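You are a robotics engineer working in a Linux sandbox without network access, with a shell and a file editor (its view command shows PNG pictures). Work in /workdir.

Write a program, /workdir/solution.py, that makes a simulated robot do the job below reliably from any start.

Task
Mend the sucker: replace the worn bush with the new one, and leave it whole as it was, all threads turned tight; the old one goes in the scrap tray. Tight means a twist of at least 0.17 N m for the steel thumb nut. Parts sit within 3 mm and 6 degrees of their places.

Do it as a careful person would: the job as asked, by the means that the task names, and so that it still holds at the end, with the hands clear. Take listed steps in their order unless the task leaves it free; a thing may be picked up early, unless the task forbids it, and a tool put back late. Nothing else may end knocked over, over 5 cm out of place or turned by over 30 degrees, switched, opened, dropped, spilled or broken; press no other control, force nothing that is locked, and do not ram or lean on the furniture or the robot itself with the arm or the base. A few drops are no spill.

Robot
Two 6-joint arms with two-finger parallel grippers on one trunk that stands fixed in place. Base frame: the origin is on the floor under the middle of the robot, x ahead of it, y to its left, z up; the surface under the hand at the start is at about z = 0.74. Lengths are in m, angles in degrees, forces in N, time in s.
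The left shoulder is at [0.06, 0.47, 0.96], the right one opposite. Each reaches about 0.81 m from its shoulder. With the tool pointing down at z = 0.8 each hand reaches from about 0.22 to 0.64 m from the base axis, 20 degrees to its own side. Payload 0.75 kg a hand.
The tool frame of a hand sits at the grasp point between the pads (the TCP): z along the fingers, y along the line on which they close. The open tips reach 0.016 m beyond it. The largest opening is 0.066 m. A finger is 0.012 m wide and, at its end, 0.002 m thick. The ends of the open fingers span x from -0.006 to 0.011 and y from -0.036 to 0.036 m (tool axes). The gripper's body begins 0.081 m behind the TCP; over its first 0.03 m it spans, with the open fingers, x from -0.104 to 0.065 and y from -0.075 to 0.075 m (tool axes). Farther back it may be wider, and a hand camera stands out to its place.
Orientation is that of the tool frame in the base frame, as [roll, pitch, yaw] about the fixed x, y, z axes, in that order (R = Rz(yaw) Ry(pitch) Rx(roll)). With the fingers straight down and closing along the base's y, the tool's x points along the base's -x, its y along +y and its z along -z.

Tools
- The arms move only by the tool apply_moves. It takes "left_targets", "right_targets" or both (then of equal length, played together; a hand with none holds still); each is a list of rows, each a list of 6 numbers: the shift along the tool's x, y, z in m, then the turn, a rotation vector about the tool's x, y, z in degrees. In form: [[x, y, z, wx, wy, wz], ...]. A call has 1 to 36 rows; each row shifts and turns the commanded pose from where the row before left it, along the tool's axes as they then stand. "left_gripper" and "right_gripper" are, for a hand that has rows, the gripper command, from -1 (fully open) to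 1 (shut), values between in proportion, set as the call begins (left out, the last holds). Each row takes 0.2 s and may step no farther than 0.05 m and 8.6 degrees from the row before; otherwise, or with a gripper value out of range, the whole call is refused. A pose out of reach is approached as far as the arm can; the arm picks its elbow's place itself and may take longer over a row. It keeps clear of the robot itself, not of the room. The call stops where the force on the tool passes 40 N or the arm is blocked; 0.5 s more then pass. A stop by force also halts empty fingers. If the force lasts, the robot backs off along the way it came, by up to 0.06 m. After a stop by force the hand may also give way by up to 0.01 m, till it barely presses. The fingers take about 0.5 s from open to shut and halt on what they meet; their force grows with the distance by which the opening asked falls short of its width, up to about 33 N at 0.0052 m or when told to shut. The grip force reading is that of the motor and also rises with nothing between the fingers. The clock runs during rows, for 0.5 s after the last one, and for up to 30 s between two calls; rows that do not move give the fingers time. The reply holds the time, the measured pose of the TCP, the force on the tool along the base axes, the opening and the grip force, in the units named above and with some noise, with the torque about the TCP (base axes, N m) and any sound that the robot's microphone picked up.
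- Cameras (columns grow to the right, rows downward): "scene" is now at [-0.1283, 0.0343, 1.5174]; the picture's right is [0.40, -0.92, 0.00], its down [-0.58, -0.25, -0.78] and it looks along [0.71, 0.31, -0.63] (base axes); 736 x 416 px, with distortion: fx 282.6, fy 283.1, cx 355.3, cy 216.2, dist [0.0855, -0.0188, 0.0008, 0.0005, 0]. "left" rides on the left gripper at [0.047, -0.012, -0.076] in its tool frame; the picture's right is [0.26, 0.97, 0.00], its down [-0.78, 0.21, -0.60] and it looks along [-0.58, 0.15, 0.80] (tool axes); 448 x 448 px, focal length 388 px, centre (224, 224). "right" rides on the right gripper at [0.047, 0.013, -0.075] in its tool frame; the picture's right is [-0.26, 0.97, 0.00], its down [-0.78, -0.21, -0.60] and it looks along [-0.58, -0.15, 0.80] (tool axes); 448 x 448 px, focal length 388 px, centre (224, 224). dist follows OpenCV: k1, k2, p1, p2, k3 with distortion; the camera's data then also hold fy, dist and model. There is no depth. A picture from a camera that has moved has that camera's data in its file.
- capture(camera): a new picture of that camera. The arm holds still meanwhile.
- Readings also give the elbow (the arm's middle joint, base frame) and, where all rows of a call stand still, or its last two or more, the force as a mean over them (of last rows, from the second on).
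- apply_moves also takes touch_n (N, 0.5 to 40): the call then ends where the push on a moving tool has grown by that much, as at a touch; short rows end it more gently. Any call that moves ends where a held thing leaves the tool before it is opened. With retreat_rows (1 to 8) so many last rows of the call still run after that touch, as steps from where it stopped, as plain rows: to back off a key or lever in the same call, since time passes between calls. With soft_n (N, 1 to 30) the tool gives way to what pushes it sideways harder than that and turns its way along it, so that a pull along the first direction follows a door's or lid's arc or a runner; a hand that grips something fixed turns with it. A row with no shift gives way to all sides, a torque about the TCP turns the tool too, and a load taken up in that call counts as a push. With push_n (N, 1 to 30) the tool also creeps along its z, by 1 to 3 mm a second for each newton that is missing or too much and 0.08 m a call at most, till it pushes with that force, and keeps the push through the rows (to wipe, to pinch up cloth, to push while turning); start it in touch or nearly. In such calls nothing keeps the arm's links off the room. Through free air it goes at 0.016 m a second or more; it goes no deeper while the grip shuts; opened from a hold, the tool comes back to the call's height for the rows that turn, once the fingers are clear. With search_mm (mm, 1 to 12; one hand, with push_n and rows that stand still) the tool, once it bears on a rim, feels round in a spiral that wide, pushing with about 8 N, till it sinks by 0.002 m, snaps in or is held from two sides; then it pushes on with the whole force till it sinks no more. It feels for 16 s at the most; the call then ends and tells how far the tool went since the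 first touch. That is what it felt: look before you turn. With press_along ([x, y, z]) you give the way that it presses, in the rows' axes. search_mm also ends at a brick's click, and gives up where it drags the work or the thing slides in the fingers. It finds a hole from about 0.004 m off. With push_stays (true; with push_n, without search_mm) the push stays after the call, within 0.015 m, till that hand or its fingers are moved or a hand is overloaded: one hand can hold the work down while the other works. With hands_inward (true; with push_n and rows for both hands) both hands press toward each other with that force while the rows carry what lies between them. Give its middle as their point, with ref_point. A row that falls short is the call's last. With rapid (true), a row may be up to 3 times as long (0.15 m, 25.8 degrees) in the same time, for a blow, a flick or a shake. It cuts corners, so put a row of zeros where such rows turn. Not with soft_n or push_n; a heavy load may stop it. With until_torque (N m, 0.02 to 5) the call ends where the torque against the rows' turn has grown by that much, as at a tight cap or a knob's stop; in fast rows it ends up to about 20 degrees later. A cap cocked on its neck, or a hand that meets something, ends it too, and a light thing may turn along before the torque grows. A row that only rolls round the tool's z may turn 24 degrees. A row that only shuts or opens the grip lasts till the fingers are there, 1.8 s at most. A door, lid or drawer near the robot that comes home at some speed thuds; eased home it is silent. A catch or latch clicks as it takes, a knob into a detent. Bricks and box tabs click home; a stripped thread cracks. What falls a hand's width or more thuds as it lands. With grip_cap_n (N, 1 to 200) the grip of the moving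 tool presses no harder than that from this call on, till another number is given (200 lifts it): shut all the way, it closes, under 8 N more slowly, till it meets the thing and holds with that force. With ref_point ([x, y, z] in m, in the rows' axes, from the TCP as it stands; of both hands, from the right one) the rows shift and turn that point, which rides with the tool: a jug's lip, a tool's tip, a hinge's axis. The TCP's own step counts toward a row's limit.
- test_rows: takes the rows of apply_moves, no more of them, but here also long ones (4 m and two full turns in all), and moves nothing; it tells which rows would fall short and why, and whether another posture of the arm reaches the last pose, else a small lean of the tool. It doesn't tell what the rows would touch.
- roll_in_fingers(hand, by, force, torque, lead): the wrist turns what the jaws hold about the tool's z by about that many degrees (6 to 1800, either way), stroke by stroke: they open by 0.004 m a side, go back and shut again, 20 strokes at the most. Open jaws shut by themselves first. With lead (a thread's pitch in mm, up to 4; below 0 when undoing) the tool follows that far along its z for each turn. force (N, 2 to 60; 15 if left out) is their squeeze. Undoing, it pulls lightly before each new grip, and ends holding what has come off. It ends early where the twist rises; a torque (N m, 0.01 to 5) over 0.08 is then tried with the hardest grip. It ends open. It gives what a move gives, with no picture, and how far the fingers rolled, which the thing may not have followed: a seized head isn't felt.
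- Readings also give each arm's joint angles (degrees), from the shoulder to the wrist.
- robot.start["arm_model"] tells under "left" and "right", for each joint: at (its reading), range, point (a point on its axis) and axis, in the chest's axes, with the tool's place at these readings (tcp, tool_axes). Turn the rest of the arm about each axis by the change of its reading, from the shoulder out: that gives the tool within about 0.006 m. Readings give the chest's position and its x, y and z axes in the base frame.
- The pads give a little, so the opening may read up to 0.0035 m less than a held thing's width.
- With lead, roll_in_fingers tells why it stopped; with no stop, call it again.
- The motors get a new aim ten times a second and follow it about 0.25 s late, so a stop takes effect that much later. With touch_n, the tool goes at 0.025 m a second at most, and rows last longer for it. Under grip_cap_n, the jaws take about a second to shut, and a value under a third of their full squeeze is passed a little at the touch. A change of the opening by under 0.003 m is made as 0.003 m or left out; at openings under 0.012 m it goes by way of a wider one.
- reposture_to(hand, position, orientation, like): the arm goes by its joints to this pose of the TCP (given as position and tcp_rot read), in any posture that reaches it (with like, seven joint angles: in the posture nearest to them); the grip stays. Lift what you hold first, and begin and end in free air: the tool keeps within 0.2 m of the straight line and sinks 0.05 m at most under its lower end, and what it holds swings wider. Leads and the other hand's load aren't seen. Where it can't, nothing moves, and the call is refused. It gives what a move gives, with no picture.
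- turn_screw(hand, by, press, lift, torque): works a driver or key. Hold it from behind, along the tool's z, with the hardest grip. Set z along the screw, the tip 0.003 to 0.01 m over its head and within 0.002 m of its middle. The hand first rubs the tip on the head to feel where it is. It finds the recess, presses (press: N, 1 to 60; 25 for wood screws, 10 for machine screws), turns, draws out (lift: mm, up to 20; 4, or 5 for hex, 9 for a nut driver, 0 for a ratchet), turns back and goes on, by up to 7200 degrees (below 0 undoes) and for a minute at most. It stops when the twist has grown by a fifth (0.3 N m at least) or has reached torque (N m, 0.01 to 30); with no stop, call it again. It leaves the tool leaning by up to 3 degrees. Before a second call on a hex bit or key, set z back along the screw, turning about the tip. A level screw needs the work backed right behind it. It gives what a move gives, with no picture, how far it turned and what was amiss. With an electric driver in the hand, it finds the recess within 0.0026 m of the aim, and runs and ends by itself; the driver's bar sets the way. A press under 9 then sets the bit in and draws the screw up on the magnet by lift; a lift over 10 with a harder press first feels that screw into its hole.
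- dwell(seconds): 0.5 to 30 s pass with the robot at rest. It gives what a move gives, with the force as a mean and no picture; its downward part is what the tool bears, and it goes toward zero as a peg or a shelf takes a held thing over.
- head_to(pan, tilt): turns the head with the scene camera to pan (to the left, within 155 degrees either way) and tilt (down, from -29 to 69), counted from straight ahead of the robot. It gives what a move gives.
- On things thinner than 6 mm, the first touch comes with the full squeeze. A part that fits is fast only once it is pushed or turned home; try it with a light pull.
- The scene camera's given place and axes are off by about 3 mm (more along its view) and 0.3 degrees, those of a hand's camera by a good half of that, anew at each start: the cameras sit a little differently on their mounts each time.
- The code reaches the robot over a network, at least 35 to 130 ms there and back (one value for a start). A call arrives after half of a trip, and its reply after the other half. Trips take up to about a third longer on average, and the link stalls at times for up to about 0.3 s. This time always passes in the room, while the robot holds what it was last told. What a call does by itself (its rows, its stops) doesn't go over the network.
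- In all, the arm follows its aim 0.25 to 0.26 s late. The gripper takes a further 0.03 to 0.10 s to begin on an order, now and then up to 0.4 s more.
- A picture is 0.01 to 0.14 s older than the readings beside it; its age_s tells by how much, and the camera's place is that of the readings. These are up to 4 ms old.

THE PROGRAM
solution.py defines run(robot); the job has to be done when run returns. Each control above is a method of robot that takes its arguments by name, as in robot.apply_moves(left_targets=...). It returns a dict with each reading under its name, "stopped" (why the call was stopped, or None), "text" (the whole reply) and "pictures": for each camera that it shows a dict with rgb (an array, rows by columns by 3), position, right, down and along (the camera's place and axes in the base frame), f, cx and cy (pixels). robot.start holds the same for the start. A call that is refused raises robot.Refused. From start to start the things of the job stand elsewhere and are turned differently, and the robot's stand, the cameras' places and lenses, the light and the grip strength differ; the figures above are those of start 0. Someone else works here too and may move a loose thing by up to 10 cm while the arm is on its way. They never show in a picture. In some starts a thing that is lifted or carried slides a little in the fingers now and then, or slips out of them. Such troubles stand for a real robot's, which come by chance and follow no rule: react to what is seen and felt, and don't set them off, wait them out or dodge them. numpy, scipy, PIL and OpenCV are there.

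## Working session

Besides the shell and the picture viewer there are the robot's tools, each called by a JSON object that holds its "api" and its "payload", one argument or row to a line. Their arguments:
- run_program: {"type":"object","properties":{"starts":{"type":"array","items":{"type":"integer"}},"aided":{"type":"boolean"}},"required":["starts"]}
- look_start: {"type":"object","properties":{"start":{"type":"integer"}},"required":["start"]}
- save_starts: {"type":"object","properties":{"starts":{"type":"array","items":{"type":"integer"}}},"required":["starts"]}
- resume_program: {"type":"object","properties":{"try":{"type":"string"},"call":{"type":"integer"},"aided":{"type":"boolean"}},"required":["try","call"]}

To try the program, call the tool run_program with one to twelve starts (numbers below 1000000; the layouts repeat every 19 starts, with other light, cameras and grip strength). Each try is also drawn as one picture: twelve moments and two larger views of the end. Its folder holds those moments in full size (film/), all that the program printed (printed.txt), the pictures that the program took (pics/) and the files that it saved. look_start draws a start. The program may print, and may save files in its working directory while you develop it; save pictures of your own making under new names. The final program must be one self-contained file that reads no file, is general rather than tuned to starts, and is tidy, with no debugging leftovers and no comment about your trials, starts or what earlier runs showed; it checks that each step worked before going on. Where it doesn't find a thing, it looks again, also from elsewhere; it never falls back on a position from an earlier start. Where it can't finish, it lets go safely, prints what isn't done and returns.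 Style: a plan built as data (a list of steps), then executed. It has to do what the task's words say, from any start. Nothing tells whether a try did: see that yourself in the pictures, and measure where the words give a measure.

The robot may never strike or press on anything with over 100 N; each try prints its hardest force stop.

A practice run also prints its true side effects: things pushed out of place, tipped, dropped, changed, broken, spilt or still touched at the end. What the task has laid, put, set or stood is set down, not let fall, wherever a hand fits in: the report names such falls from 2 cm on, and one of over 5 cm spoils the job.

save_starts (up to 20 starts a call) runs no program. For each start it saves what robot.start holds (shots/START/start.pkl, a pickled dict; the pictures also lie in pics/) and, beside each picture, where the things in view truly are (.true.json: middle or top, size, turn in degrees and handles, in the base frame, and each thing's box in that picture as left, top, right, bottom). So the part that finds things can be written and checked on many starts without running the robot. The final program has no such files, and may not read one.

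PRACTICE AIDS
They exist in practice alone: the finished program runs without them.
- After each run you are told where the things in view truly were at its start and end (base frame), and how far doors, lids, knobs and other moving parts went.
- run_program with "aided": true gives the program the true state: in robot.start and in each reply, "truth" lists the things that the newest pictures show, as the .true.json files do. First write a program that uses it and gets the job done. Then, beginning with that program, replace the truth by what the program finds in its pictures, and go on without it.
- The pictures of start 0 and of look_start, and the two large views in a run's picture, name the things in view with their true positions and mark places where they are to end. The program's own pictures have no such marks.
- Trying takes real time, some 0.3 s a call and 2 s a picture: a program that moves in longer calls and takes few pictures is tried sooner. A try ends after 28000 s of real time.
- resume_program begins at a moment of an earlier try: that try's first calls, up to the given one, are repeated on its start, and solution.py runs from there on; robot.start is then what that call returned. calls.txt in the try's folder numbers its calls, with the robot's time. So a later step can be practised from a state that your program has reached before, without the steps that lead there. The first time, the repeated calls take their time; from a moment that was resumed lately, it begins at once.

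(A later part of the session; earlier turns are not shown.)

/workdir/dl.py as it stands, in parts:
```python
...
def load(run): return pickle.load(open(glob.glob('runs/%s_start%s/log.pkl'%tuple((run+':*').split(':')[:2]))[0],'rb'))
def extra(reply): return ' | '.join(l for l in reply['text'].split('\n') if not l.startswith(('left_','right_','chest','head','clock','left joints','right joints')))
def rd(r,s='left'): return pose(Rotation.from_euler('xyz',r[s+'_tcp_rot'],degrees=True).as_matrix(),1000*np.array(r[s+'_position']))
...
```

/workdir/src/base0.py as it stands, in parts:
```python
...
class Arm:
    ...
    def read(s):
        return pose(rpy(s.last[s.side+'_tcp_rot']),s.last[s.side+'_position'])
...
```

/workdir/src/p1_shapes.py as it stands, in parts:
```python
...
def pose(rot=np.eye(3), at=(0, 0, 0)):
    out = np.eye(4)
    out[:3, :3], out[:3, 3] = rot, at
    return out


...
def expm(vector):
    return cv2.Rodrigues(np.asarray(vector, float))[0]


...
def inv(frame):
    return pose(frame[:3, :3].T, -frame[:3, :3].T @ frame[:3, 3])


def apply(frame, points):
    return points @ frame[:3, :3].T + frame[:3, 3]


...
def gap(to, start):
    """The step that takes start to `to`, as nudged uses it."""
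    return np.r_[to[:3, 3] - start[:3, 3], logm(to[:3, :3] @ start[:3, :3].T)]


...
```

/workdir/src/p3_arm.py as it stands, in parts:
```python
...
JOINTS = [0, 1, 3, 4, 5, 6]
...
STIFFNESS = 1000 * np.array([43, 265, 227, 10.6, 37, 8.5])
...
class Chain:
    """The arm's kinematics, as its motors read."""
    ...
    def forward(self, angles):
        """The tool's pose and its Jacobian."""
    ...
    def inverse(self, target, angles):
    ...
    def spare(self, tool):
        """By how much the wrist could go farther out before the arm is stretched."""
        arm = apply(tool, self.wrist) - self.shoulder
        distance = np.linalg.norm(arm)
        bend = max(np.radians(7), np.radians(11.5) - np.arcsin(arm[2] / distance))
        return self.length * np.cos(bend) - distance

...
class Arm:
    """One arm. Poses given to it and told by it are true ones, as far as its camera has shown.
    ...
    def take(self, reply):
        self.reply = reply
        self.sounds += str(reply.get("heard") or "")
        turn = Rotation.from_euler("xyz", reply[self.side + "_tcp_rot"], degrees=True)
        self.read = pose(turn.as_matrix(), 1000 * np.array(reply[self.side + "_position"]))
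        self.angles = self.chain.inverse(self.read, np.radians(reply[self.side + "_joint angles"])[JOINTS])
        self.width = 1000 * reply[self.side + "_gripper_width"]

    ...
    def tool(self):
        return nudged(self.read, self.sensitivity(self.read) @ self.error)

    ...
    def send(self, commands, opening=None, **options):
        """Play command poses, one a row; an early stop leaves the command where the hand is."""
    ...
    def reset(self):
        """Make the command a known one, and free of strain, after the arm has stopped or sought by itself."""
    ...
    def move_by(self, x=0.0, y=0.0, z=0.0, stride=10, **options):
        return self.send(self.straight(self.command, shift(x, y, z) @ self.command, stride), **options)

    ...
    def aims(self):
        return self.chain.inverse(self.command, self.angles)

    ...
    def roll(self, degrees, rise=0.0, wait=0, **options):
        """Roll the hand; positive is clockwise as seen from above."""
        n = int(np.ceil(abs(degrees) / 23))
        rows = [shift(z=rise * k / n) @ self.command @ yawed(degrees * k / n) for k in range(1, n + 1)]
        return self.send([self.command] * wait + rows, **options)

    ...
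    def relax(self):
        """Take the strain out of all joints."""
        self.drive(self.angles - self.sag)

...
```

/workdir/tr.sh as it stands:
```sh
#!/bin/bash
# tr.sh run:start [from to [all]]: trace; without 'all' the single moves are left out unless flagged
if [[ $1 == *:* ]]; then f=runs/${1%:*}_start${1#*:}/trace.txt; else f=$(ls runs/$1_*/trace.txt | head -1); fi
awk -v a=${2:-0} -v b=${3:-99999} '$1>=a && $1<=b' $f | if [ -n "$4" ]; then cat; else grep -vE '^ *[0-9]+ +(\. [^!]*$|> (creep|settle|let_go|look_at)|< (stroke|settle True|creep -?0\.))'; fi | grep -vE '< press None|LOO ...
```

```bash
cd /workdir && ./tr.sh 029:1 172 201 all
```

```text
172 pads [-43.6 -0.9 85.4] hd -90 lag [0.1 0.1 -0.6 0.1 0.9 0.5] eff 0.6 w 33.5 g 0 F [11 -7 -0] Tz 0.01 tw 0.03 
173 < sight 0.69/579 corr [0.1 0 -0.4] [0 0 -0.1]
173 < locate first nut True 0.62/112 foot [-44.3 0 73.2] mid [-44.4 -0] tilt 1.6 | true [-45 0] foot 74 tilt 0
174 pads [-43.9 -1.4 84.3] hd -102 lag [0.1 0.1 -0.7 0 1.1 0.4] eff 1.1 w 33.5 g 0 F [8 -5 -3] Tz 0.01 tw 0.02 
175 pads [-44.2 -0.5 84.7] hd -102 lag [0.1 0 -0.5 -0.1 0.8 0.4] eff -0.0 w 22.7 g 34 F [2 -1 0] Tz -0.02 tw 0.01 
176 pads [-43.9 -1 85.4] hd -102 lag [0 0 -0.2 0.1 0.4 -0.1] eff 0.3 w 22.7 g 33 F [0 0 -3] Tz -0.06 tw -0.04 
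177 foot [-44.4 -0.6 73.8] hd -90 lag [0 0 -0.3 0.1 0.4 -0.2] eff 0.2 w 22.7 g 33 F [3 -1 -1] Tz 0.0 tw -0.02 
177 > draw_off first nut
177 > creep @[-43.8 -0.5 107.4] force=6 stride=4 wiggle=0 near=2
178 foot [-44.4 -0.7 78] hd -90 lag [0 0.8 -0.5 0.3 1 -0.3] eff 7.1 w 22.7 g 32 F [2 -2 -7] Tz -0.04 tw -0.03 
179 foot [-44.4 -0.6 83] hd -90 lag [0 0.7 -0.5 0.3 0.8 -0.3] eff 6.3 w 22.7 g 33 F [8 -5 -6] Tz -0.03 tw -0.03 
179 < creep 0.18
179 < free_spot @[3.2 -128.5 0]
179 > set_down @[3.2 -128.5 0]
179 < stance (0.00,-41.52,0)
180 foot [3 -130.6 14.5] hd -42 lag [0.1 -1.4 -0.5 0.1 1.2 -0.2] eff -13.7 w 22.7 g 33 F [2 -1 4] Tz 0.07 tw 0.02 
181 < see_held first nut 0.42/77 moved [0.2 0.3 0.6] [1.8 -1 -0] foot [2.6 -130.1 15.2] tilt 1.8 | true [3 -131] foot 16 tilt 1
181 < sight 0.72/94 corr [-0.1 0.2 0.1] [0.1 0.1 -0]
181 > creep @[3.3 -130.1 19.6] [0.17 0.63 23.62] force=3 stride=4
182 foot [2.7 -130 12.3] hd -42 lag [0.1 -1.4 -0.5 0.1 1.3 -0.1] eff -14.1 w 22.7 g 33 F [2 0 4] Tz 0.01 tw -0.01 
183 foot [2.5 -130.3 10.8] hd -42 lag [0.1 -1.5 -0.4 0.1 1.4 -0.1] eff -14.7 w 22.7 g 33 F [1 0 4] Tz 0.08 tw 0.03 
184 foot [2.2 -130.4 9.7] hd -42 lag [0.1 -1.3 -0.4 0.2 1.3 0] eff -13.3 w 22.7 g 33 F [-3 3 4] Tz 0.04 tw 0.02 
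185 foot [2.6 -130 9.7] hd -42 lag [0.1 -1.5 -0.3 0.2 1 0] eff -14.6 w 22.7 g 33 F [1 -1 4] Tz 0.03 tw 0.01 
186 foot [3 -129.5 9.2] hd -42 lag [0.1 -1.3 -0.2 0.2 0.7 -0.1] eff -12.7 w 22.7 g 32 F [4 -2 2] Tz -0.01 tw -0.01 
187 foot [2.9 -129.5 9.1] hd -42 lag [0.1 -1.4 -0.2 0.2 0.8 -0.1] eff -13.5 w 22.7 g 33 F [4 -4 2] Tz 0.04 tw 0.01 
188 foot [2.9 -129.5 9.1] hd -42 lag [0.1 -1.3 -0.2 0.2 0.8 -0.1] eff -13.1 w 22.7 g 34 F [0 0 1] Tz 0.02 tw 0.01 
188 < creep 13.15
188 < set_down RAISED Trouble something is in the way of the first nut
188 STEP RAISED something is in the way of the first nut
188 > recover
190 foot [1.4 -130.5 136.8] hd -42 lag [0 0.5 1.1 -0.1 -0.5 0.1] eff 4.8 w 22.7 g 33 F [1 -1 -8] Tz -0.03 tw -0.01 
190 ##### unscrew first nut
190 < free_spot @[3.2 -128.5 0]
190 > set_down @[3.2 -128.5 0]
190 < stance (0.00,-41.52,0)
191 foot [0.8 -129.5 8.8] hd -41 lag [-0.1 -0.9 0 -0.1 0.1 0.1] eff -8.9 w 22.7 g 33 F [1 -2 3] Tz -0.04 tw -0.00 
192 < see_held first nut 0.38/74 moved [0 0 -0] [0.2 -0.4 -0] foot [0.7 -129.6 9] tilt 0.3 | true [1 -130] foot 9 tilt 1
192 < sight 0.68/89 corr [-0.1 0.1 0.3] [0.1 0.1 0]
192 > creep @[1.1 -129 19.7] [0.08 0.67 23.66] force=3 stride=4
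193 foot [0.8 -129.4 6.2] hd -41 lag [-0.1 -1.1 0 -0.1 0.1 0.1] eff -10.6 w 22.7 g 33 F [2 -1 4] Tz -0.06 tw -0.01 
194 foot [0 -130.6 2.2] hd -41 lag [-0.1 -1.3 0.5 -0.1 -0.5 0.2] eff -13.2 w 22.7 g 33 F [2 -1 4] Tz -0.06 tw -0.01 
195 foot [-0.8 -131.1 -0.6] hd -41 lag [-0.1 -1.6 0.8 -0.1 -0.3 0.2] eff -16.0 w 22.7 g 33 F [-7 7 8] Tz 0.01 tw 0.02 
196 foot [1.9 -128.3 -0.9] hd -41 lag [-0.1 -1.3 0.2 -0.1 0.3 0.2] eff -12.4 w 22.7 g 33 F [-10 9 9] Tz -0.02 tw 0.01 
197 foot [1.9 -128.4 -0.9] hd -41 lag [-0.1 -1.3 0.1 -0.1 0.5 0.2] eff -12.7 w 22.7 g 33 F [-6 5 9] Tz 0.03 tw 0.03 
197 < creep 3.11
197 > let_go
198 foot [1.9 -128.4 -0.8] hd -41 lag [0 0 0 0 0 0] eff -0.1 w 22.7 g 33 F [2 -2 -2] Tz 0.04 tw 0.02 
199 pads [1.4 -129.2 9] hd -41 lag [0 0 0.5 0 -0.6 -0] eff -0.3 w 38.7 g 0 F [9 -9 -5] Tz -0.08 tw -0.04 
200 pads [-0.6 -132.4 33.7] hd -41 lag [0 0.5 0.7 0.1 -0.2 -0] eff 5.1 w 38.7 g 0 F [0 -1 -9] Tz -0.02 tw -0.01 
201 < sight 0.76/137 corr [0 0 0.1] [0 0 0]
201 < locate first nut True 0.63/112 foot [1.7 -128.8 -0.4] mid [1.7 -128.9] tilt 0.5 | true [2 -129] foot 0 tilt 0
201 == 5 @call 201 clock 284.1
201 ##### unscrew second nut
201 > reach_for second nut
201 < stance (4.00,-70.10,3)
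```

```bash
cd /workdir && cat > t19.py <<'E'
from dl import *
def series(run):
    D=load(run);ch=Chain(D['start'],'left');c=rd(D['start']);out=[]
    for n,name,kw,r in D['log']:
        if name=='reposture_to' and kw['hand']=='left':
            c=pose(Rotation.from_euler('xyz',kw['orientation'],degrees=True).as_matrix(),1000*np.array(kw['position']))
        for row in kw.get('left_targets',[]): c=c@pose(expm(np.radians(row[3:])),1000*np.array(row[:3]))
        if 'left_position' in r and (kw.get('left_targets') or kw.get('hand')=='left'):
            q=ch.inverse(rd(r),np.radians(r['left_joint angles'])[JOINTS]);Jm=ch.forward(q)[1]
            w=np.r_[r['left_ft_force'],1000*np.array(r['left_torque'])]
            tau=Jm.T@w
            out.append((n,name[:3],len(kw.get('left_targets',[])),np.degrees(q-ch.inverse(c,q)),np.degrees(tau/STIFFNESS),np.degrees(q),r))
    return out
if __name__=='__main__':
    S=series(sys.argv[1])
    for n,name,k,lag,t,q,r in S:
        if int(sys.argv[2])<=n<=int(sys.argv[3]) and (n%int(sys.argv[4])==0 or name=='rep'): print(n,name,k,np.round(lag,1),np.round(t,1),'res',np.round(lag-t,1),'q4',round(q[3],1))
E
python3 t19.py 029:1 100 200 4
```

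```text
100 app 1 [-0.   0.5  0.1 -0.1 -0.1  1. ] [-0.3 -0.7 -0.8 -0.1 -2.4  0.9] res [0.3 1.2 0.9 0.  2.4 0.1] q4 -1.0
104 app 3 [ 0.   1.4  0.4 -0.1  0.2  0. ] [-0.6  0.5  0.7 -0.3  2.   0.1] res [ 0.6  0.9 -0.3  0.2 -1.8 -0.1] q4 -1.0
108 app 21 [ 0.1  0.5 -0.2  0.   0.2  0.2] [ 0.1 -0.5 -0.4 -0.4 -0.5 -0.2] res [0.  0.9 0.3 0.4 0.8 0.4] q4 -1.3
112 app 1 [ 0.2  0.5 -0.4  0.1  0.8  0.2] [ 0.1 -0.4 -0.   0.4  1.5  0.1] res [ 0.1  1.  -0.4 -0.3 -0.7  0.1] q4 -1.4
116 app 6 [ 0.1  1.5 -0.1  0.1  0.5  0.5] [0.5 0.3 0.2 1.2 0.  0.2] res [-0.5  1.2 -0.3 -1.1  0.5  0.3] q4 -1.5
120 app 6 [ 0.   1.5 -0.2  0.2  0.7  0.6] [-0.3  0.  -0.3 -0.8 -1.6 -0.1] res [0.3 1.5 0.1 1.  2.2 0.7] q4 -1.4
124 app 6 [ 0.   1.5 -0.2  0.   0.8  0.3] [ 0.3  0.1 -0.1  0.7 -0.5  0.3] res [-0.2  1.4 -0.1 -0.7  1.3 -0. ] q4 -1.5
128 app 6 [ 0.   1.5 -0.2 -0.   0.7  0.6] [-0.3  0.3  0.1  0.1 -0.4  0.4] res [ 0.3  1.3 -0.3 -0.1  1.1  0.2] q4 -1.6
132 app 6 [-0.   1.5  0.  -0.   0.8  0.5] [-0.4  0.2  0.1  0.1 -0.1  0.1] res [ 0.4  1.2 -0.1 -0.2  0.9  0.3] q4 -1.6
136 app 6 [ 0.1  1.6 -0.2 -0.1  0.7  0.6] [-0.3 -0.1 -0.9 -0.2 -4.5  0.2] res [0.5 1.7 0.8 0.1 5.2 0.4] q4 -1.6
140 app 4 [0.  1.5 0.2 0.  0.5 0.5] [ 0.3  0.4 -0.2 -0.3 -2.3 -0.2] res [-0.3  1.2  0.3  0.3  2.8  0.7] q4 -1.7
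144 app 6 [-0.   1.4  0.1  0.   0.6  0.6] [ 0.6 -0.1 -0.8  1.1 -3.9  0.2] res [-0.6  1.5  0.9 -1.1  4.5  0.4] q4 -1.5
148 app 6 [0.  1.5 0.2 0.1 0.6 0.3] [ 0.7  0.1 -0.4  0.4 -2.4 -0. ] res [-0.7  1.4  0.6 -0.3  3.   0.4] q4 -1.5
152 app 6 [-0.   1.5 -0.1 -0.   0.9  0.2] [-0.5 -0.2 -1.1 -0.7 -5.3  0.3] res [ 0.5  1.7  1.   0.7  6.1 -0.1] q4 -1.6
156 app 6 [-0.   1.4 -0.1  0.2  0.8  0.4] [-0.4 -0.2 -0.8 -0.9 -3.9  0. ] res [0.4 1.5 0.8 1.1 4.7 0.4] q4 -1.4
160 app 6 [0.  1.3 0.1 0.  0.8 0.6] [-0.9  0.6  0.8 -1.3  2.1 -0.2] res [ 0.9  0.7 -0.7  1.3 -1.3  0.7] q4 -1.6
164 app 6 [ 0.   1.4 -0.2  0.   0.9  0.4] [ 0.6  0.2 -0.2  1.3 -1.5  0.2] res [-0.6  1.2  0.1 -1.2  2.5  0.2] q4 -1.6
168 app 6 [-0.   1.3 -0.   0.1  0.8  0.4] [-0.4  0.3  0.2 -0.3 -0.4 -0. ] res [ 0.4  1.  -0.2  0.3  1.2  0.4] q4 -1.5
172 app 4 [ 0.1  1.4 -0.2  0.1  0.9  0.5] [ 0.8 -0.3 -0.9  0.7 -3.6  0. ] res [-0.7  1.6  0.7 -0.6  4.4  0.5] q4 -1.6
176 app 1 [ 0.   1.3  0.2  0.1  0.4 -0.1] [ 0.   0.2  0.1  0.  -0.6 -0.3] res [0.  1.1 0.1 0.1 0.9 0.2] q4 -1.7
180 app 28 [ 0.1 -0.3 -0.1  0.1  1.2 -0.2] [-0.1 -0.4 -0.3  0.4 -0.2  0.4] res [ 0.2  0.1  0.3 -0.3  1.3 -0.6] q4 -1.4
184 app 2 [ 0.1 -0.2  0.   0.2  1.3  0. ] [-0.4 -0.2  0.2  0.   1.4  0.3] res [ 0.5 -0.  -0.2  0.2 -0.2 -0.2] q4 -1.4
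188 app 2 [ 0.1 -0.2  0.2  0.2  0.8 -0.1] [-0.2 -0.1 -0.1  0.1 -0.   0.1] res [ 0.4 -0.1  0.3  0.1  0.8 -0.2] q4 -1.4
189 rep 0 [ 0.   1.1  0.4 -0.1  0.3  0.1] [-0.2  0.4  0.7  0.4  1.8  0.2] res [ 0.3  0.7 -0.3 -0.5 -1.5 -0.1] q4 -1.5
196 app 1 [-0.1 -0.1  0.6 -0.1  0.3  0.2] [-0.2 -0.4  0.8 -1.   3.9 -0.1] res [ 0.1  0.2 -0.2  0.9 -3.6  0.4] q4 0.8
200 app 4 [ 0.   1.6  1.1  0.1 -0.2 -0. ] [ 0.5  0.8  0.4  0.3 -0.8 -0.2] res [-0.4  0.8  0.8 -0.2  0.6  0.1] q4 0.8
```

```bash
cd /workdir && cat > t20.py <<'E'
from t19 import *
for s in sys.argv[1:]:
    S=series('029:'+s);since=0;print('start',s)
    for i,(n,name,k,lag,t,q,r) in enumerate(S):
        since=0 if name=='rep' else since+1
        if k>12 and name=='app' and not r['stopped'] and r['left_position'][2]<0.80:
            p=np.array(r['left_position'])*1000
            print(' ',n,'since',since,'reach',round(np.hypot(p[0]-60,p[1]-470)),'lag',np.round(lag[[1,2,4]],1),'Fz',r['left_ft_force'][2],'w',round(1000*r['left_gripper_width']),'g',round(r['left_grip_force']))
E
python3 t20.py 1 4 9
```

```text
start 1
  28 since 18 reach 440 lag [ 0.1 -0.6  1.1] Fz 4.8 w 28 g 34
  57 since 43 reach 442 lag [0.2 0.1 0.4] Fz 4.1 w 17 g 33
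  180 since 153 reach 465 lag [-0.3 -0.1  1.2] Fz 3.8 w 23 g 33
  452 since 64 reach 371 lag [ 0.4 -0.   0.1] Fz 5.0 w 23 g 33
  480 since 88 reach 387 lag [ 0.3 -0.1  0. ] Fz 4.4 w 37 g 33
  555 since 39 reach 612 lag [0.1 0.5 0.2] Fz 4.1 w 49 g 0
  564 since 46 reach 377 lag [-0.1  0.1  0.5] Fz 5.3 w 33 g 33
  621 since 93 reach 385 lag [-0.1  0.4  0. ] Fz 4.5 w 53 g 0
  665 since 129 reach 371 lag [-0.   0.3  0. ] Fz 4.6 w 38 g 0
  785 since 241 reach 467 lag [ 0.8 -0.4  0.3] Fz 4.5 w 39 g 0
  908 since 9 reach 444 lag [ 0.3  0.2 -0.1] Fz 5.1 w 33 g 0
  942 since 35 reach 438 lag [0.3 0.1 0.1] Fz 4.1 w 47 g 0
start 4
  29 since 1 reach 442 lag [ 0.3  0.2 -0.1] Fz 4.9 w 29 g 33
  54 since 22 reach 455 lag [0.2 0.2 0.2] Fz 4.2 w 17 g 33
  179 since 137 reach 379 lag [-0.6  0.2  0.7] Fz 5.2 w 22 g 33
  331 since 113 reach 441 lag [ 0.1 -0.1  0.7] Fz 4.2 w 22 g 34
  358 since 136 reach 333 lag [-0.4 -0.   1. ] Fz 2.8 w 37 g 32
  413 since 183 reach 635 lag [-0.2  1.   0.4] Fz 4.6 w 49 g 0
  421 since 189 reach 402 lag [-0.8  0.4  1.3] Fz 3.5 w 33 g 33
  492 since 55 reach 334 lag [ 0.   0.3 -0.2] Fz 4.6 w 53 g 0
  537 since 92 reach 441 lag [ 0.3 -0.   0.5] Fz 4.5 w 38 g 0
  722 since 263 reach 379 lag [ 0.5  0.2 -0.3] Fz 3.8 w 38 g 0
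  822 since 75 reach 455 lag [0.4 0.  0.2] Fz 3.9 w 33 g 0
  860 since 105 reach 438 lag [ 0.3  0.3 -0.1] Fz 4.2 w 47 g 0
start 9
  26 since 16 reach 439 lag [0.2 0.1 0.1] Fz 3.6 w 29 g 33
  52 since 38 reach 426 lag [0.1 0.1 0.3] Fz 4.3 w 17 g 33
  160 since 136 reach 444 lag [-0.2 -0.1  0.9] Fz 4.0 w 22 g 33
  439 since 56 reach 368 lag [ 0.1 -0.   0.3] Fz 4.6 w 22 g 33
  465 since 78 reach 517 lag [0.3 0.  0.3] Fz 3.7 w 37 g 33
  502 since 111 reach 553 lag [ 0.3 -0.   0.6] Fz 4.0 w 33 g 33
  596 since 163 reach 515 lag [0.1 0.3 0.2] Fz 3.0 w 53 g 0
  636 since 195 reach 373 lag [ 0.2 -0.3  0.6] Fz 4.1 w 38 g 0
  768 since 51 reach 446 lag [ 0.5 -0.1 -0.2] Fz 4.6 w 38 g 0
  867 since 142 reach 428 lag [ 1.   0.  -0.6] Fz 4.1 w 33 g 0
```

```bash
cd /workdir && ./tr.sh 029:1 201 262 all | cut -c1-135
```

```text
201 < sight 0.76/137 corr [0 0 0.1] [0 0 0]
201 < locate first nut True 0.63/112 foot [1.7 -128.8 -0.4] mid [1.7 -128.9] tilt 0.5 | true [2 -129] foot 0 tilt 0
201 == 5 @call 201 clock 284.1
201 ##### unscrew second nut
201 > reach_for second nut
201 < stance (4.00,-70.10,3)
202 pads [45.1 -1.9 107.6] hd -70 lag [0.1 -1.4 0 0.1 0.3 0.1] eff -11.1 w 38.7 g 0 F [2 -2 5] Tz 0.02 tw 0.02 
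203 < sight 0.62/343 corr [0.7 0.2 0.3] [-0.1 0.1 0]
203 < locate second nut True 0.61/113 foot [44.8 -0.2 69.1] mid [44.8 -0.2] tilt 0.5 | true [45 0] foot 68 tilt 0
204 pads [45.2 -0.5 84] hd -70 lag [0.1 -1.5 0.4 0.1 0 0.2] eff -11.8 w 38.7 g 0 F [2 -2 5] Tz 0.05 tw 0.04 
205 < sight 0.56/341 corr [0 0.2 -0.2] [0 0.1 0.1]
205 < locate second nut True 0.53/113 foot [44.7 -0.5 69.5] mid [44.7 -0.4] tilt 1.2 | true [45 0] foot 68 tilt 0
205 > creep @[44.5 -0.4 90.5] force=3 near=1
206 pads [44.1 -1.3 78.4] hd -70 lag [0 -1.2 0.2 0.2 0.3 0.2] eff -9.4 w 38.7 g 0 F [-14 10 2] Tz -0.01 tw 0.01 
206 < creep -0.17
206 > settle @[44.5 -0.4 90.5]
207 pads [48 -5 74.1] hd -115 lag [0.5 0.1 0.7 0.1 -0.2 0.4] eff 0.5 w 32.7 g 0 F [17 -14 -2] Tz 0.0 tw -0.00 
207 > creep @[44.9 0 90.5] force=2 stride=2 near=2
208 pads [44.1 1.2 81.5] hd -115 lag [0 -0.4 2.1 0.1 -1 -0.2] eff -3.3 w 32.7 g 0 F [24 -18 -2] Tz 0.03 tw 0.01 
208 < creep -2.98
208 > settle @[44.9 0 90.5] tries=4
209 pads [41.3 -2.5 74.3] hd -115 lag [0 -0.5 2.3 0 -1.3 -0] eff -3.6 w 32.7 g 0 F [10 -7 -4] Tz -0.02 tw -0.01 
209 > settle @[44.9 0 90.5] tries=4
210 pads [43.5 -1.2 77.8] hd -115 lag [0.1 -0.4 1.6 -0.4 -0.1 0.1] eff -3.3 w 32.7 g 0 F [0 1 -3] Tz -0.03 tw -0.02 
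211 pads [46.4 1.4 81.4] hd -115 lag [0.1 -0.5 1.1 -0.1 0 0] eff -4.1 w 32.7 g 0 F [8 -6 -1] Tz -0.01 tw -0.01 
212 pads [46.2 2 81.4] hd -115 lag [0 0 0 -0.1 -0.1 0] eff 0.0 w 32.7 g 0 F [13 -9 -3] Tz -0.03 tw -0.01 
212 > creep @[44.9 0 90.5] force=2 stride=2 near=2
213 pads [45.2 0.8 81.1] hd -115 lag [0 -1.1 0.3 -0.1 0.3 -0.1] eff -8.9 w 32.7 g 0 F [-18 14 -0] Tz 0.0 tw -0.00 
214 pads [45.1 -0.9 75.2] hd -115 lag [0 -1.3 0.9 0 -0.5 -0.1] eff -9.8 w 32.7 g 0 F [-20 14 1] Tz 0.0 tw -0.01 
214 < creep -3.37
214 > settle @[44.9 0 90.5] tries=4
215 pads [44.4 -1.6 73.9] hd -115 lag [0.1 -0.2 0.7 -0.2 -0.4 0.1] eff -1.7 w 32.6 g 0 F [20 -15 -0] Tz 0.0 tw 0.00 
216 pads [40.4 -8.2 75.1] hd -27 lag [0.1 -0.6 1.2 -0.2 1.3 -2] eff -4.5 w 19.1 g 33 F [2 -1 8] Tz -0.32 tw -0.32 
217 pads [45.3 0.2 86.8] hd -115 lag [0 -1 0.4 -0.1 0.2 0.3] eff -7.8 w 33.1 g 0 F [-2 1 2] Tz -0.04 tw -0.00 
217 > creep @[44.9 0 90.8] force=2 stride=2 near=2
218 pads [45.6 0.4 86.8] hd -115 lag [0 -1.5 1 0 -0.3 0.2] eff -11.6 w 33.1 g 0 F [-15 10 -0] Tz 0.03 tw 0.03 
219 pads [45.1 -0.8 86.1] hd -115 lag [0 -1.8 1.6 0.1 -0.6 0.1] eff -14.1 w 33.1 g 0 F [-19 14 -1] Tz 0.0 tw 0.01 
220 pads [45.3 0.5 87.8] hd -115 lag [0 -1.6 1.3 -0.1 -0.3 0.2] eff -12.1 w 33.1 g 0 F [-19 14 0] Tz -0.01 tw 0.01 
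221 pads [45.4 0.8 88] hd -115 lag [0 -1.6 1.4 -0.1 -0.4 0.2] eff -12.4 w 33.1 g 0 F [-18 13 0] Tz 0.0 tw 0.01 
221 < creep 9.14
221 > settle @[44.9 0 90.8] tries=4
222 pads [45.2 -0.2 87] hd -115 lag [0 0 0.2 0 0 0] eff -0.1 w 33.1 g 0 F [18 -12 -0] Tz -0.01 tw -0.01 
222 > creep @[44.9 0 90.8] force=2 stride=2 near=2
223 pads [43.5 -2.7 81.6] hd -115 lag [0 -0.9 0.9 0.1 -0.4 0] eff -6.9 w 33.1 g 0 F [-5 4 -0] Tz 0.02 tw 0.01 
224 pads [44.6 -0.5 84.8] hd -115 lag [0 -1 0.2 -0.1 0.5 0.1] eff -8.1 w 33.1 g 0 F [-12 10 1] Tz 0.0 tw 0.00 
225 pads [45 0.8 83.6] hd -115 lag [0 -1.4 0.4 -0.1 -0.1 0] eff -10.7 w 33.1 g 0 F [1 -1 3] Tz 0.0 tw -0.00 
226 pads [45.3 -0.1 82.2] hd -115 lag [0.1 -1.5 0.4 -0.1 -0.1 0.1] eff -11.8 w 33.1 g 0 F [4 -2 4] Tz 0.01 tw 0.00 
227 pads [45.3 0 79.8] hd -115 lag [0 -1.7 0.9 0 -0.5 0] eff -13.1 w 33.1 g 0 F [3 -3 4] Tz -0.01 tw -0.01 
227 < creep 0.97
227 > settle @[44.9 0 90.8] tries=4
228 pads [44.5 -0.7 79.8] hd -115 lag [0 -0.1 0.2 -0.1 0.1 0] eff -0.6 w 33.1 g 0 F [11 -9 -2] Tz 0.01 tw 0.00 
229 pads [38.1 -12.6 79.9] hd -25 lag [0.1 -0.4 0.9 0.1 3.1 -0.1] eff -3.4 w 3.2 g 33 F [-6 4 14] Tz -0.05 tw -0.04 
230 pads [45.5 -0.3 84.7] hd -115 lag [0 -0.9 0.6 0 -0.1 0.3] eff -6.9 w 33.1 g 0 F [-11 8 -0] Tz 0.0 tw 0.02 
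230 > creep @[44.9 0 91] force=2 stride=2 near=2
231 pads [45.7 0.3 84.7] hd -115 lag [0 -1.3 0.9 0 -0.3 0.3] eff -9.8 w 33.1 g 0 F [2 -1 3] Tz 0.02 tw 0.03 
232 pads [44.5 -0.5 82.4] hd -115 lag [0 -1.5 1.1 -0.1 -0.5 -0] eff -11.7 w 33.1 g 0 F [-20 15 0] Tz 0.0 tw -0.00 
233 pads [45 0.4 79.7] hd -115 lag [0 -1.1 0.5 -0.1 -0.1 0.1] eff -8.6 w 33.1 g 0 F [-20 15 0] Tz -0.01 tw 0.00 
233 < creep 0.63
233 > settle @[44.9 0 91] tries=4
234 pads [45.2 -0.2 79.9] hd -115 lag [0 0.1 -0.3 0.1 0.3 -0] eff 0.9 w 33.1 g 0 F [8 -7 -2] Tz 0.03 tw 0.01 
235 pads [44.8 0 80.4] hd -25 lag [0.1 0 0 -0.2 0.2 -0.3] eff -0.2 w 22.7 g 33 F [22 -16 -0] Tz -0.04 tw -0.06 
236 pads [45.4 -1.4 77.1] hd -115 lag [0.1 0.2 0.1 0.1 0.1 0.4] eff 1.3 w 32.7 g 0 F [19 -14 -3] Tz 0.03 tw 0.04 
237 pads [44.9 0.2 77.4] hd -26 lag [0.1 -0.1 0.5 -0.3 -0.5 -0.4] eff -0.5 w 22.7 g 33 F [6 -4 1] Tz 0.01 tw -0.04 
238 pads [44.5 -1.6 77.8] hd -115 lag [0 0 0.3 0.1 0.2 0.2] eff 0.1 w 32.7 g 0 F [1 -1 -4] Tz -0.01 tw 0.01 
239 pads [44.4 -1 77.8] hd -26 lag [0 0 0.4 -0.1 -0.1 -0.6] eff -0.2 w 22.3 g 33 F [12 -8 1] Tz 0.01 tw -0.05 
240 pads [43.1 -3.1 75.3] hd -115 lag [0 0 0.8 0 0.1 0.2] eff 0.0 w 33.3 g 0 F [9 -7 -4] Tz 0.03 tw 0.04 
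240 > settle @[44.9 0 91.8] tries=4
241 pads [45.2 0.2 78.1] hd -115 lag [0 0.1 0.2 -0.1 0.5 0.2] eff 0.4 w 33.3 g 0 F [-6 4 -3] Tz -0.02 tw -0.00 
242 pads [45.4 -0.2 78.5] hd -115 lag [0 0 0 0.1 0.1 -0] eff -0.1 w 33.3 g 0 F [14 -10 -1] Tz -0.03 tw -0.02 
243 pads [44.9 -0.1 78.4] hd -25 lag [0.1 -0.2 0.5 -0.2 -0.3 -0.5] eff -1.8 w 22.4 g 33 F [8 -5 0] Tz -0.02 tw -0.06 
244 pads [44.8 -2 80.5] hd -115 lag [0.1 -0.3 0.4 0 0.2 0.4] eff -2.1 w 33.4 g 0 F [-7 5 -4] Tz 0.0 tw 0.03 
245 pads [44.6 -0.3 81.3] hd -26 lag [0.1 -0.4 0.7 -0.3 -0.3 -0.5] eff -3.5 w 22.3 g 33 F [2 -2 -0] Tz -0.07 tw -0.09 
246 pads [44.8 -1.1 81.8] hd -115 lag [0.1 -0.5 0.6 -0.1 0 0.3] eff -3.6 w 33.3 g 0 F [-5 4 -2] Tz 0.06 tw 0.05 
247 pads [44.7 -0.2 81.9] hd -26 lag [0.1 -0.4 0.6 -0.3 -0.2 -0.6] eff -3.3 w 22.2 g 32 F [5 -3 1] Tz -0.05 tw -0.08 
248 pads [43.9 -2.1 79] hd -115 lag [0 -0.4 1 0 -0.2 0.4] eff -2.9 w 33.2 g 0 F [19 -13 -1] Tz 0.03 tw 0.04 
249 pads [44.2 -1.5 78.8] hd -26 lag [0.1 -0.5 1.3 -0.2 -0.7 -0.7] eff -3.6 w 22.3 g 33 F [-19 14 -5] Tz 0.01 tw -0.06 
250 pads [44.9 -1.6 81] hd -115 lag [0.1 -0.4 0.7 -0.1 -0.1 0.4] eff -3.1 w 33.3 g 0 F [2 -2 -2] Tz 0.06 tw 0.06 
251 pads [44.5 -0.5 81.2] hd -26 lag [0 -0.6 1.2 -0.2 -0.7 -0.7] eff -4.8 w 22.2 g 33 F [3 -2 -1] Tz -0.06 tw -0.10 
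252 pads [44 -2.1 82] hd -115 lag [0 -0.6 1 -0.1 -0.1 0.5] eff -4.8 w 33.2 g 0 F [1 -1 -2] Tz -0.02 tw 0.02 
253 pads [44.4 -0.9 82.8] hd -26 lag [0.1 -0.6 0.8 -0.3 -0.2 -0.4] eff -4.5 w 22.2 g 33 F [-8 6 -2] Tz -0.08 tw -0.08 
254 pads [45.1 -1 85.6] hd -115 lag [0 -0.5 0.2 0 0.4 0.5] eff -4.2 w 33.2 g 0 F [-7 6 -2] Tz 0.03 tw 0.05 
254 > creep @[44.9 0 93.3] force=2 stride=2 near=2
255 pads [45.2 -0.3 84.5] hd -115 lag [0.1 -1 0.7 -0.1 0 0.4] eff -7.8 w 33.2 g 0 F [-6 4 -1] Tz 0.05 tw 0.05 
256 pads [45.5 -0.1 86.2] hd -115 lag [0.1 -1.4 0.6 -0.1 0.1 0.1] eff -11.0 w 33.2 g 0 F [-20 14 -0] Tz 0.0 tw 0.00 
257 pads [45.5 -0.4 84.9] hd -115 lag [0.1 -1.5 0.7 -0.1 0 0.1] eff -11.7 w 33.2 g 0 F [-19 14 0] Tz -0.01 tw -0.01 
258 pads [45.3 -0.9 84.1] hd -115 lag [0.2 -1.6 0.7 0 0.2 0.1] eff -12.2 w 33.2 g 0 F [-12 8 2] Tz -0.02 tw -0.02 
259 pads [45.3 -0.4 81.8] hd -115 lag [0.1 -1.3 0.6 0 0.2 0.1] eff -10.3 w 33.2 g 0 F [-16 11 0] Tz 0.02 tw 0.00 
259 < creep 0.49
259 > settle @[44.9 0 93.3] tries=4
260 pads [43.8 -1.1 82.5] hd -115 lag [0 0.1 -0.4 -0.1 0.8 -0] eff 1.0 w 33.2 g 0 F [13 -8 -2] Tz 0.02 tw 0.01 
261 pads [44.5 -0.8 82.5] hd -26 lag [0 -0.3 0.5 -0.2 -0.2 -0.7] eff -2.4 w 22.2 g 34 F [12 -10 0] Tz 0.0 tw -0.06 
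262 pads [43.4 -3.5 77.9] hd -114 lag [0 -0.2 1.2 0 -0.1 0.7] eff -1.9 w 33.2 g 0 F [-4 2 -5] Tz 0.03 tw 0.06 
262 > settle @[44.9 0 93.5] tries=4
```

```bash
cd /workdir && cat > t21.py <<'E'
from t19 import *
rows=[]
for s in sys.argv[1:]:
    D=load('029:'+s);ch=Chain(D['start'],'left')
    for n,name,k,lag,t,q,r in series('029:'+s):
        if name=='app' and not r['stopped']:
            F=np.array(r['left_ft_force']);rows.append((int(s),q[2],ch.spare(rd(r)),*lag[[1,2,4]],np.hypot(*F[:2]),F[2]))
R=np.array(rows)
for lo,hi in ((0,20),(20,25),(25,30),(30,35),(35,40),(40,45),(45,50),(50,60),(60,80),(80,130)):
    m=(R[:,1]>=lo)&(R[:,1]<hi)
    if m.sum(): print(lo,hi,m.sum(),'spare',R[m,2].mean().round(),'elbow lag pct',np.percentile(R[m,4],[5,25,50,75,95]),'wrist',np.percentile(R[m,5],[5,50,95]),'Fxy',np.percentile(R[m,6],[50,90]))
E
python3 t21.py 1 3 4 7 9 13; python3 - <<'E'
import sys; sys.argv=['x']
from t19 import *
D=load('029:1');ch=Chain(D['start'],'left')
for n,name,k,lag,t,q,r in series('029:1'):
    if 202<=n<=216: print(n,k,np.round(q,1),'aim',np.round(q-lag,1),round(ch.spare(rd(r)),1),extra(r)[:100])
E
```

```text
0 20 1 spare -3.0 elbow lag pct [-13.91 -13.91 -13.91 -13.91 -13.91] wrist [7.21 7.21 7.21] Fxy [0.71 0.71]
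20 25 15 spare -1.0 elbow lag pct [-2.93 -0.76 -0.21  0.71  1.81] wrist [-0.68  0.45  1.64] Fxy [18.18 23.39]
25 30 102 spare 1.0 elbow lag pct [-0.86  0.25  0.92  1.86  3.17] wrist [-1.44 -0.24  1.04] Fxy [15.55 25.68]
30 35 261 spare 6.0 elbow lag pct [-1.93 -0.58  0.03  0.44  1.5 ] wrist [-0.58  0.35  1.31] Fxy [12.46 24.99]
35 40 768 spare 12.0 elbow lag pct [-0.31  0.24  0.53  0.97  1.9 ] wrist [-0.95  0.1   1.09] Fxy [11.97 25.78]
40 45 937 spare 17.0 elbow lag pct [-0.3   0.4   0.81  1.18  1.69] wrist [-0.67  0.    0.74] Fxy [11.34 25.85]
45 50 479 spare 26.0 elbow lag pct [-0.59 -0.07  0.27  0.59  1.25] wrist [-0.5   0.1   0.78] Fxy [ 7.74 19.99]
50 60 637 spare 36.0 elbow lag pct [-0.76 -0.3   0.14  0.46  1.21] wrist [-0.7   0.06  0.69] Fxy [ 7.67 18.37]
60 80 593 spare 62.0 elbow lag pct [-0.11  0.28  0.52  0.75  1.15] wrist [-0.91 -0.03  0.74] Fxy [ 5.86 14.44]
80 130 510 spare 189.0 elbow lag pct [-0.17  0.03  0.26  0.43  0.8 ] wrist [-0.45  0.23  1.01] Fxy [2.78 8.13]
202 24 [ 36.   55.4  39.1   0.4  82.1 -35.4] aim [ 35.9  55.4  38.8   0.3  81.8 -35.5] 13.4 
204 4 [ 35.9  56.7  41.3   0.4  78.7 -35.3] aim [ 35.9  56.8  40.5   0.3  78.7 -35.5] 16.2 
206 1 [ 35.9  56.8  42.    0.4  78.  -35.4] aim [ 35.9  56.6  41.4   0.2  77.7 -35.6] 17.2 
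207 6 [ 36.4  56.8  43.    0.3  77.  -80.2] aim [ 36.   55.3  41.9   0.2  77.3 -80.5] 18.6 
208 1 [ 35.8  55.7  43.7   0.4  76.2 -80.9] aim [ 35.7  54.7  41.1   0.2  77.2 -80.8] 19.6 
209 1 [ 35.7  55.2  46.    0.3  74.9 -80.9] aim [ 35.8  54.3  43.3   0.4  76.2 -80.9] 23.1 
210 1 [ 35.8  55.3  45.2   0.4  75.2 -80.9] aim [ 35.8  54.3  43.3   0.7  75.3 -80.9] 22.0 
211 1 [ 35.8  55.2  44.8   0.6  74.8 -80.9] aim [ 35.8  54.3  43.3   0.7  74.8 -80.9] 21.2 
212 1 [ 35.8  55.2  44.8   0.5  74.7 -80.9] aim [ 35.8  53.8  44.4   0.6  74.8 -80.9] 21.2 
213 1 [ 35.9  55.6  43.9   0.3  75.8 -80.8] aim [ 35.9  55.3  43.3   0.4  75.5 -80.7] 20.0 
214 1 [ 35.9  56.3  43.7   0.4  76.1 -80.8] aim [ 36.   56.2  42.3   0.4  76.6 -80.7] 19.6 
215 1 [ 36.   56.1  44.3   0.2  75.7 -80.7] aim [ 35.9  54.9  43.3   0.4  76.1 -80.8] 20.6 
216 6 [36.  55.8 44.7  0.3 77.5  7.2] aim [35.9 54.9 43.1  0.5 76.2  9.2] 21.2 
```

```bash
cd /workdir && cat > src/e3.py <<'E'

import pickle
np.set_printoptions(suppress=True, linewidth=200, precision=2)
def run(robot):
    old = pickle.load(open('/workdir/runs/029_start1/log.pkl', 'rb'))
    now = robot.start
    class R:
        Refused = robot.Refused; start = old['start']
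        def __getattr__(s, n): return getattr(robot, n)
    arm = Arm(R(), 'left'); arm.take(now); arm.reset()
    def show(tag):
        d = gap(arm.read, arm.command); u = arm.read[:3, 3] - arm.chain.shoulder; u[2] = 0; u /= np.linalg.norm(u)
        F = np.array(arm.reply['left_ft_force'])
        print(f"{tag:6s} q {np.degrees(arm.angles[[1,2,4]])} lag {np.round(np.degrees(arm.angles - arm.aims())[[1,2,4]],1)} r {d[:3] @ u:.1f} z {d[2]:.1f} Fr {F @ u:.0f} Fz {F[2]:.0f}")
    def wait(n):
        for k in range(n): arm.take(robot.dwell(seconds=0.5)); show('')
    show('reset'); arm.move_by(z=35); show('up'); wait(3)
    arm.relax(); show('relax'); wait(3)
    for k in range(3):
        arm.roll(45 if k == 0 else 90); show('roll'); arm.roll(-90); show('back')
    wait(2)
    for k in range(2): arm.send([arm.command] * 3); show('still')
    for dz in (-3, -3, -3, 3, 3):
        arm.move_by(z=dz); show(f'z{dz}'); wait(1)
E
cat src/p1_shapes.py src/p1b_parts.py src/p2_vision.py src/p2b_scene.py src/p3_arm.py src/e3.py > solution.py
```

```text
(no output)
```

{"api": "resume_program", "payload": {
  "try": "029_start1",
  "call": 206
}}

```text
start 1: the program ran to its end; ended at 323 s after 29 calls; force stops 0; side effects: none; picture: runs/030_start1/film.png
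truly, at the start (base frame, m): new bush middle [0.515, 0.053, 0.755], turned 96.0 degrees; blue cover plate middle [0.54, 0.17, 0.804], turned -90.0 degrees; steel thumb nut middle [0.54, 0.215, 0.814], turned -90.0 degrees; steel thumb nut middle [0.54, 0.125, 0.814], turned -90.0 degrees; red sucker cup middle [0.54, 0.17, 0.847], turned -90.0 degrees; scrap tray top [0.27, -0.11, 0.744], turned -101.0 degrees; scrap tray middle [0.27, -0.11, 0.752], turned -101.0 degrees
truly, at the end (base frame, m): sucker piston middle [0.54, 0.17, 0.803], turned -88.0 degrees; new bush middle [0.515, 0.053, 0.755], turned 96.0 degrees; blue cover plate middle [0.54, 0.17, 0.804], turned -90.0 degrees; white spacer ring middle [0.463, 0.292, 0.746], turned -83.0 degrees; steel thumb nut middle [0.411, 0.168, 0.746], turned -35.0 degrees; steel thumb nut middle [0.54, 0.125, 0.814], turned -90.0 degrees; red sucker cup middle [0.426, 0.236, 0.748], turned -90.0 degrees; scrap tray top [0.27, -0.11, 0.744], turned -101.0 degrees; leaflet middle [0.814, 0.059, 0.873], turned -77.0 degrees; scrap tray middle [0.27, -0.11, 0.752], turned -101.0 degrees
reset  q [57.06 42.47 77.59] lag [ 1.6  0.9 -0.5] r -5.7 z -21.5 Fr 24 Fz -2
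up     q [56.79 37.87 83.54] lag [ 2.3  1.1 -0.3] r -6.9 z -30.0 Fr 4 Fz -7
       q [56.78 37.86 83.55] lag [ 2.3  1.1 -0.3] r -6.9 z -29.9 Fr 4 Fz -8
       q [56.78 37.86 83.55] lag [ 2.3  1.1 -0.3] r -6.9 z -29.9 Fr 3 Fz -7
       q [56.78 37.86 83.55] lag [ 2.3  1.1 -0.3] r -6.9 z -29.9 Fr 4 Fz -7
relax  q [56.72 38.68 83.21] lag [ 1.4  1.2 -0.3] r -5.9 z -20.4 Fr 25 Fz -1
       q [56.72 38.68 83.21] lag [ 1.4  1.2 -0.3] r -5.9 z -20.4 Fr 26 Fz -1
       q [56.72 38.68 83.21] lag [ 1.4  1.2 -0.3] r -5.9 z -20.4 Fr 26 Fz -1
       q [56.72 38.68 83.21] lag [ 1.4  1.2 -0.3] r -5.9 z -20.4 Fr 26 Fz -0
roll   q [56.76 39.09 83.  ] lag [ 1.4  1.5 -0.5] r -6.9 z -22.9 Fr 8 Fz -3
back   q [56.79 38.06 83.55] lag [ 1.4  0.6 -0. ] r -4.8 z -17.8 Fr -5 Fz -2
roll   q [56.78 38.79 82.87] lag [ 1.5  1.2 -0.6] r -5.3 z -21.5 Fr 25 Fz -1
back   q [56.68 37.32 83.98] lag [ 1.3 -0.1  0.4] r -3.3 z -12.8 Fr 0 Fz 0
roll   q [56.64 37.44 83.55] lag [ 1.3 -0.1  0.1] r -2.1 z -13.0 Fr 13 Fz 2
back   q [56.58 37.44 83.86] lag [1.2 0.  0.3] r -3.1 z -12.4 Fr -6 Fz 0
       q [56.57 37.46 83.84] lag [1.2 0.  0.3] r -3.1 z -12.4 Fr 0 Fz 1
       q [56.57 37.46 83.84] lag [1.2 0.  0.3] r -3.1 z -12.4 Fr -1 Fz 1
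still  q [56.57 37.46 83.84] lag [1.2 0.  0.3] r -3.1 z -12.4 Fr -1 Fz 2
still  q [56.57 37.46 83.84] lag [1.2 0.  0.3] r -3.1 z -12.4 Fr -0 Fz 1
z-3    q [56.66 37.34 83.56] lag [ 1.2 -0.5  0.5] r -1.9 z -9.7 Fr 8 Fz 3
       q [56.68 37.82 83.27] lag [ 1.2 -0.   0.2] r -2.7 z -12.4 Fr 13 Fz 3
z-3    q [56.61 38.39 82.76] lag [1.1 0.1 0.2] r -3.1 z -11.7 Fr 13 Fz 2
       q [56.61 38.4  82.76] lag [1.1 0.1 0.2] r -3.1 z -11.7 Fr 11 Fz 2
z-3    q [56.72 38.58 82.37] lag [ 1.1 -0.1  0.3] r -2.6 z -10.7 Fr 11 Fz 3
       q [56.72 38.59 82.36] lag [ 1.1 -0.1  0.3] r -2.6 z -10.8 Fr 12 Fz 4
z3     q [56.77 38.49 82.5 ] lag [ 1.2  0.2 -0.1] r -2.9 z -13.8 Fr 0 Fz -1
       q [56.68 38.67 82.42] lag [ 1.1  0.4 -0.2] r -3.1 z -13.8 Fr -1 Fz -1
z3     q [56.67 38.01 83.18] lag [1.2 0.2 0.1] r -3.1 z -13.3 Fr -19 Fz -2
       q [56.7  37.94 83.21] lag [1.2 0.1 0.1] r -3.1 z -13.3 Fr -6 Fz -0
```

```bash
cd /workdir && python3 - <<'E'
import sys; sys.argv=['x']
from t19 import *
D=load('029:1');ch=Chain(D['start'],'left')
print(D['start']['arm_model']['left']['point'],D['start']['arm_model']['left']['tcp'],D['start']['arm_model']['left']['axis'][6],D['start']['arm_model']['left']['tool_axes'][2])
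print('wrist in tool',ch.wrist,apply(inv(ch.tool),ch.points[5]),ch.axes[5]@ch.tool[:3,:3])
for n,name,k,lag,t,q,r in series('029:1'):
    if 234<=n<=254:
        raw=np.array(r['left_joint angles'])[JOINTS];F=np.array(r['left_ft_force']);u=np.array([.81,-.58,0])
        print(n,'raw',raw[[1,2,4]],'mine-raw',np.round(q-raw,1),'aim',np.round((q-lag)[[1,2,4]],2),'Fr %.0f Fz %.0f'%(F@u,F[2]),r['left_torque'])
E
```

```text
[[0.06, 0.47, -0.048], [0.06, 0.47, 0.0], [0.06, 0.47, 0.0], [0.1309, 0.4482, 0.2967], [0.3209, 0.3897, 0.2746], [0.4159, 0.3604, 0.2636], [0.4144, 0.3608, 0.1589]] [0.413, 0.3612, 0.0639] [0.0148, -0.0038, 0.9999] [-0.014, 0.0038, -0.9999]
wrist in tool [  -0.1    -0.04 -199.72] [ -0.07  -0.04 -95.01] [-0.  0. -1.]
234 raw [56.9 41.5 78.1] mine-raw [-0.   0.1 -0.1 -0.   0.1  0. ] aim [55.45 41.3  77.87] Fr 11 Fz -2 [0.1, 0.01, 0.03]
235 raw [56.9 41.6 78.2] mine-raw [ 0.   0.  -0.1  0.1  0.  -0. ] aim [55.5  41.15 78.01] Fr 27 Fz -0 [0.46, 0.11, -0.04]
236 raw [56.8 42.3 77.5] mine-raw [ 0.  0.  0. -0. -0. -0.] aim [55.23 41.82 77.36] Fr 24 Fz -3 [0.21, 0.22, 0.03]
237 raw [56.7 42.5 77.1] mine-raw [ 0.  -0.1  0.1 -0.  -0.1  0. ] aim [55.28 41.67 77.5 ] Fr 7 Fz 1 [-0.02, -0.32, 0.01]
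238 raw [56.7 42.5 77.5] mine-raw [-0.  -0.1  0.   0.   0.1 -0. ] aim [55.21 41.8  77.4 ] Fr 1 Fz -4 [-0.09, -0.19, -0.01]
239 raw [56.7 42.4 77.5] mine-raw [-0.  -0.   0.1  0.1 -0.1  0.1] aim [55.26 41.65 77.53] Fr 15 Fz 1 [0.39, -0.12, 0.01]
240 raw [56.7 42.9 77.5] mine-raw [-0.  -0.1  0.1 -0.  -0.   0. ] aim [55.2  41.78 77.43] Fr 12 Fz -4 [0.05, 0.16, 0.03]
241 raw [56.7 42.4 77.1] mine-raw [-0.  -0.  -0.   0.   0.1  0. ] aim [55.2  41.78 76.62] Fr -7 Fz -3 [0.04, -0.03, -0.02]
242 raw [56.7 42.3 77.3] mine-raw [-0. -0.  0.  0.  0.  0.] aim [55.26 41.99 77.16] Fr 17 Fz -1 [0.14, -0.03, -0.03]
243 raw [56.4 42.8 76.9] mine-raw [ 0.   0.1 -0.1 -0.   0.1 -0. ] aim [55.31 41.85 77.29] Fr 9 Fz 0 [-0.01, -0.26, -0.02]
244 raw [56.4 42.5 77.8] mine-raw [ 0.1 -0.1  0.1 -0.  -0.1 -0. ] aim [55.19 41.75 77.47] Fr -9 Fz -4 [-0.14, -0.17, 0.0]
245 raw [56.2 42.7 77.3] mine-raw [ 0.  0. -0.  0. -0.  0.] aim [55.24 41.61 77.6 ] Fr 3 Fz -0 [0.36, -0.08, -0.07]
246 raw [56.2 42.6 77.5] mine-raw [ 0.  -0.1  0.1 -0.1 -0.  -0. ] aim [55.17 41.73 77.5 ] Fr -6 Fz -2 [-0.19, -0.1, 0.06]
247 raw [56.2 42.5 77.4] mine-raw [0. 0. 0. 0. 0. 0.] aim [55.22 41.58 77.64] Fr 6 Fz 1 [0.17, -0.04, -0.05]
248 raw [56.3 43.1 77.3] mine-raw [-0.  -0.1  0.   0.1 -0.   0. ] aim [55.16 41.71 77.54] Fr 23 Fz -1 [0.11, 0.26, 0.03]
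249 raw [56.2 43.2 77. ] mine-raw [ 0.  -0.   0.1  0.  -0.  -0. ] aim [55.21 41.56 77.67] Fr -24 Fz -5 [-0.07, -0.55, 0.01]
250 raw [56.3 42.6 77.5] mine-raw [ 0.1 -0.1  0.2 -0.1 -0.1  0. ] aim [55.15 41.69 77.57] Fr 3 Fz -2 [-0.15, -0.08, 0.06]
251 raw [56.  43.1 76.9] mine-raw [-0.  -0.   0.   0.1  0.1 -0. ] aim [55.2  41.54 77.71] Fr 4 Fz -1 [0.06, -0.49, -0.06]
252 raw [56.  43.  77.6] mine-raw [ 0.  -0.1  0.1  0.1 -0.1  0. ] aim [55.13 41.67 77.61] Fr 2 Fz -2 [0.02, 0.04, -0.02]
253 raw [56.  42.7 77.5] mine-raw [0. 0. 0. 0. 0. 0.] aim [55.18 41.52 77.74] Fr -10 Fz -2 [-0.11, -0.38, -0.08]
254 raw [56.  42.2 78. ] mine-raw [ 0.   0.   0.1  0.   0.  -0. ] aim [55.12 41.65 77.64] Fr -9 Fz -2 [0.01, -0.14, 0.03]
```

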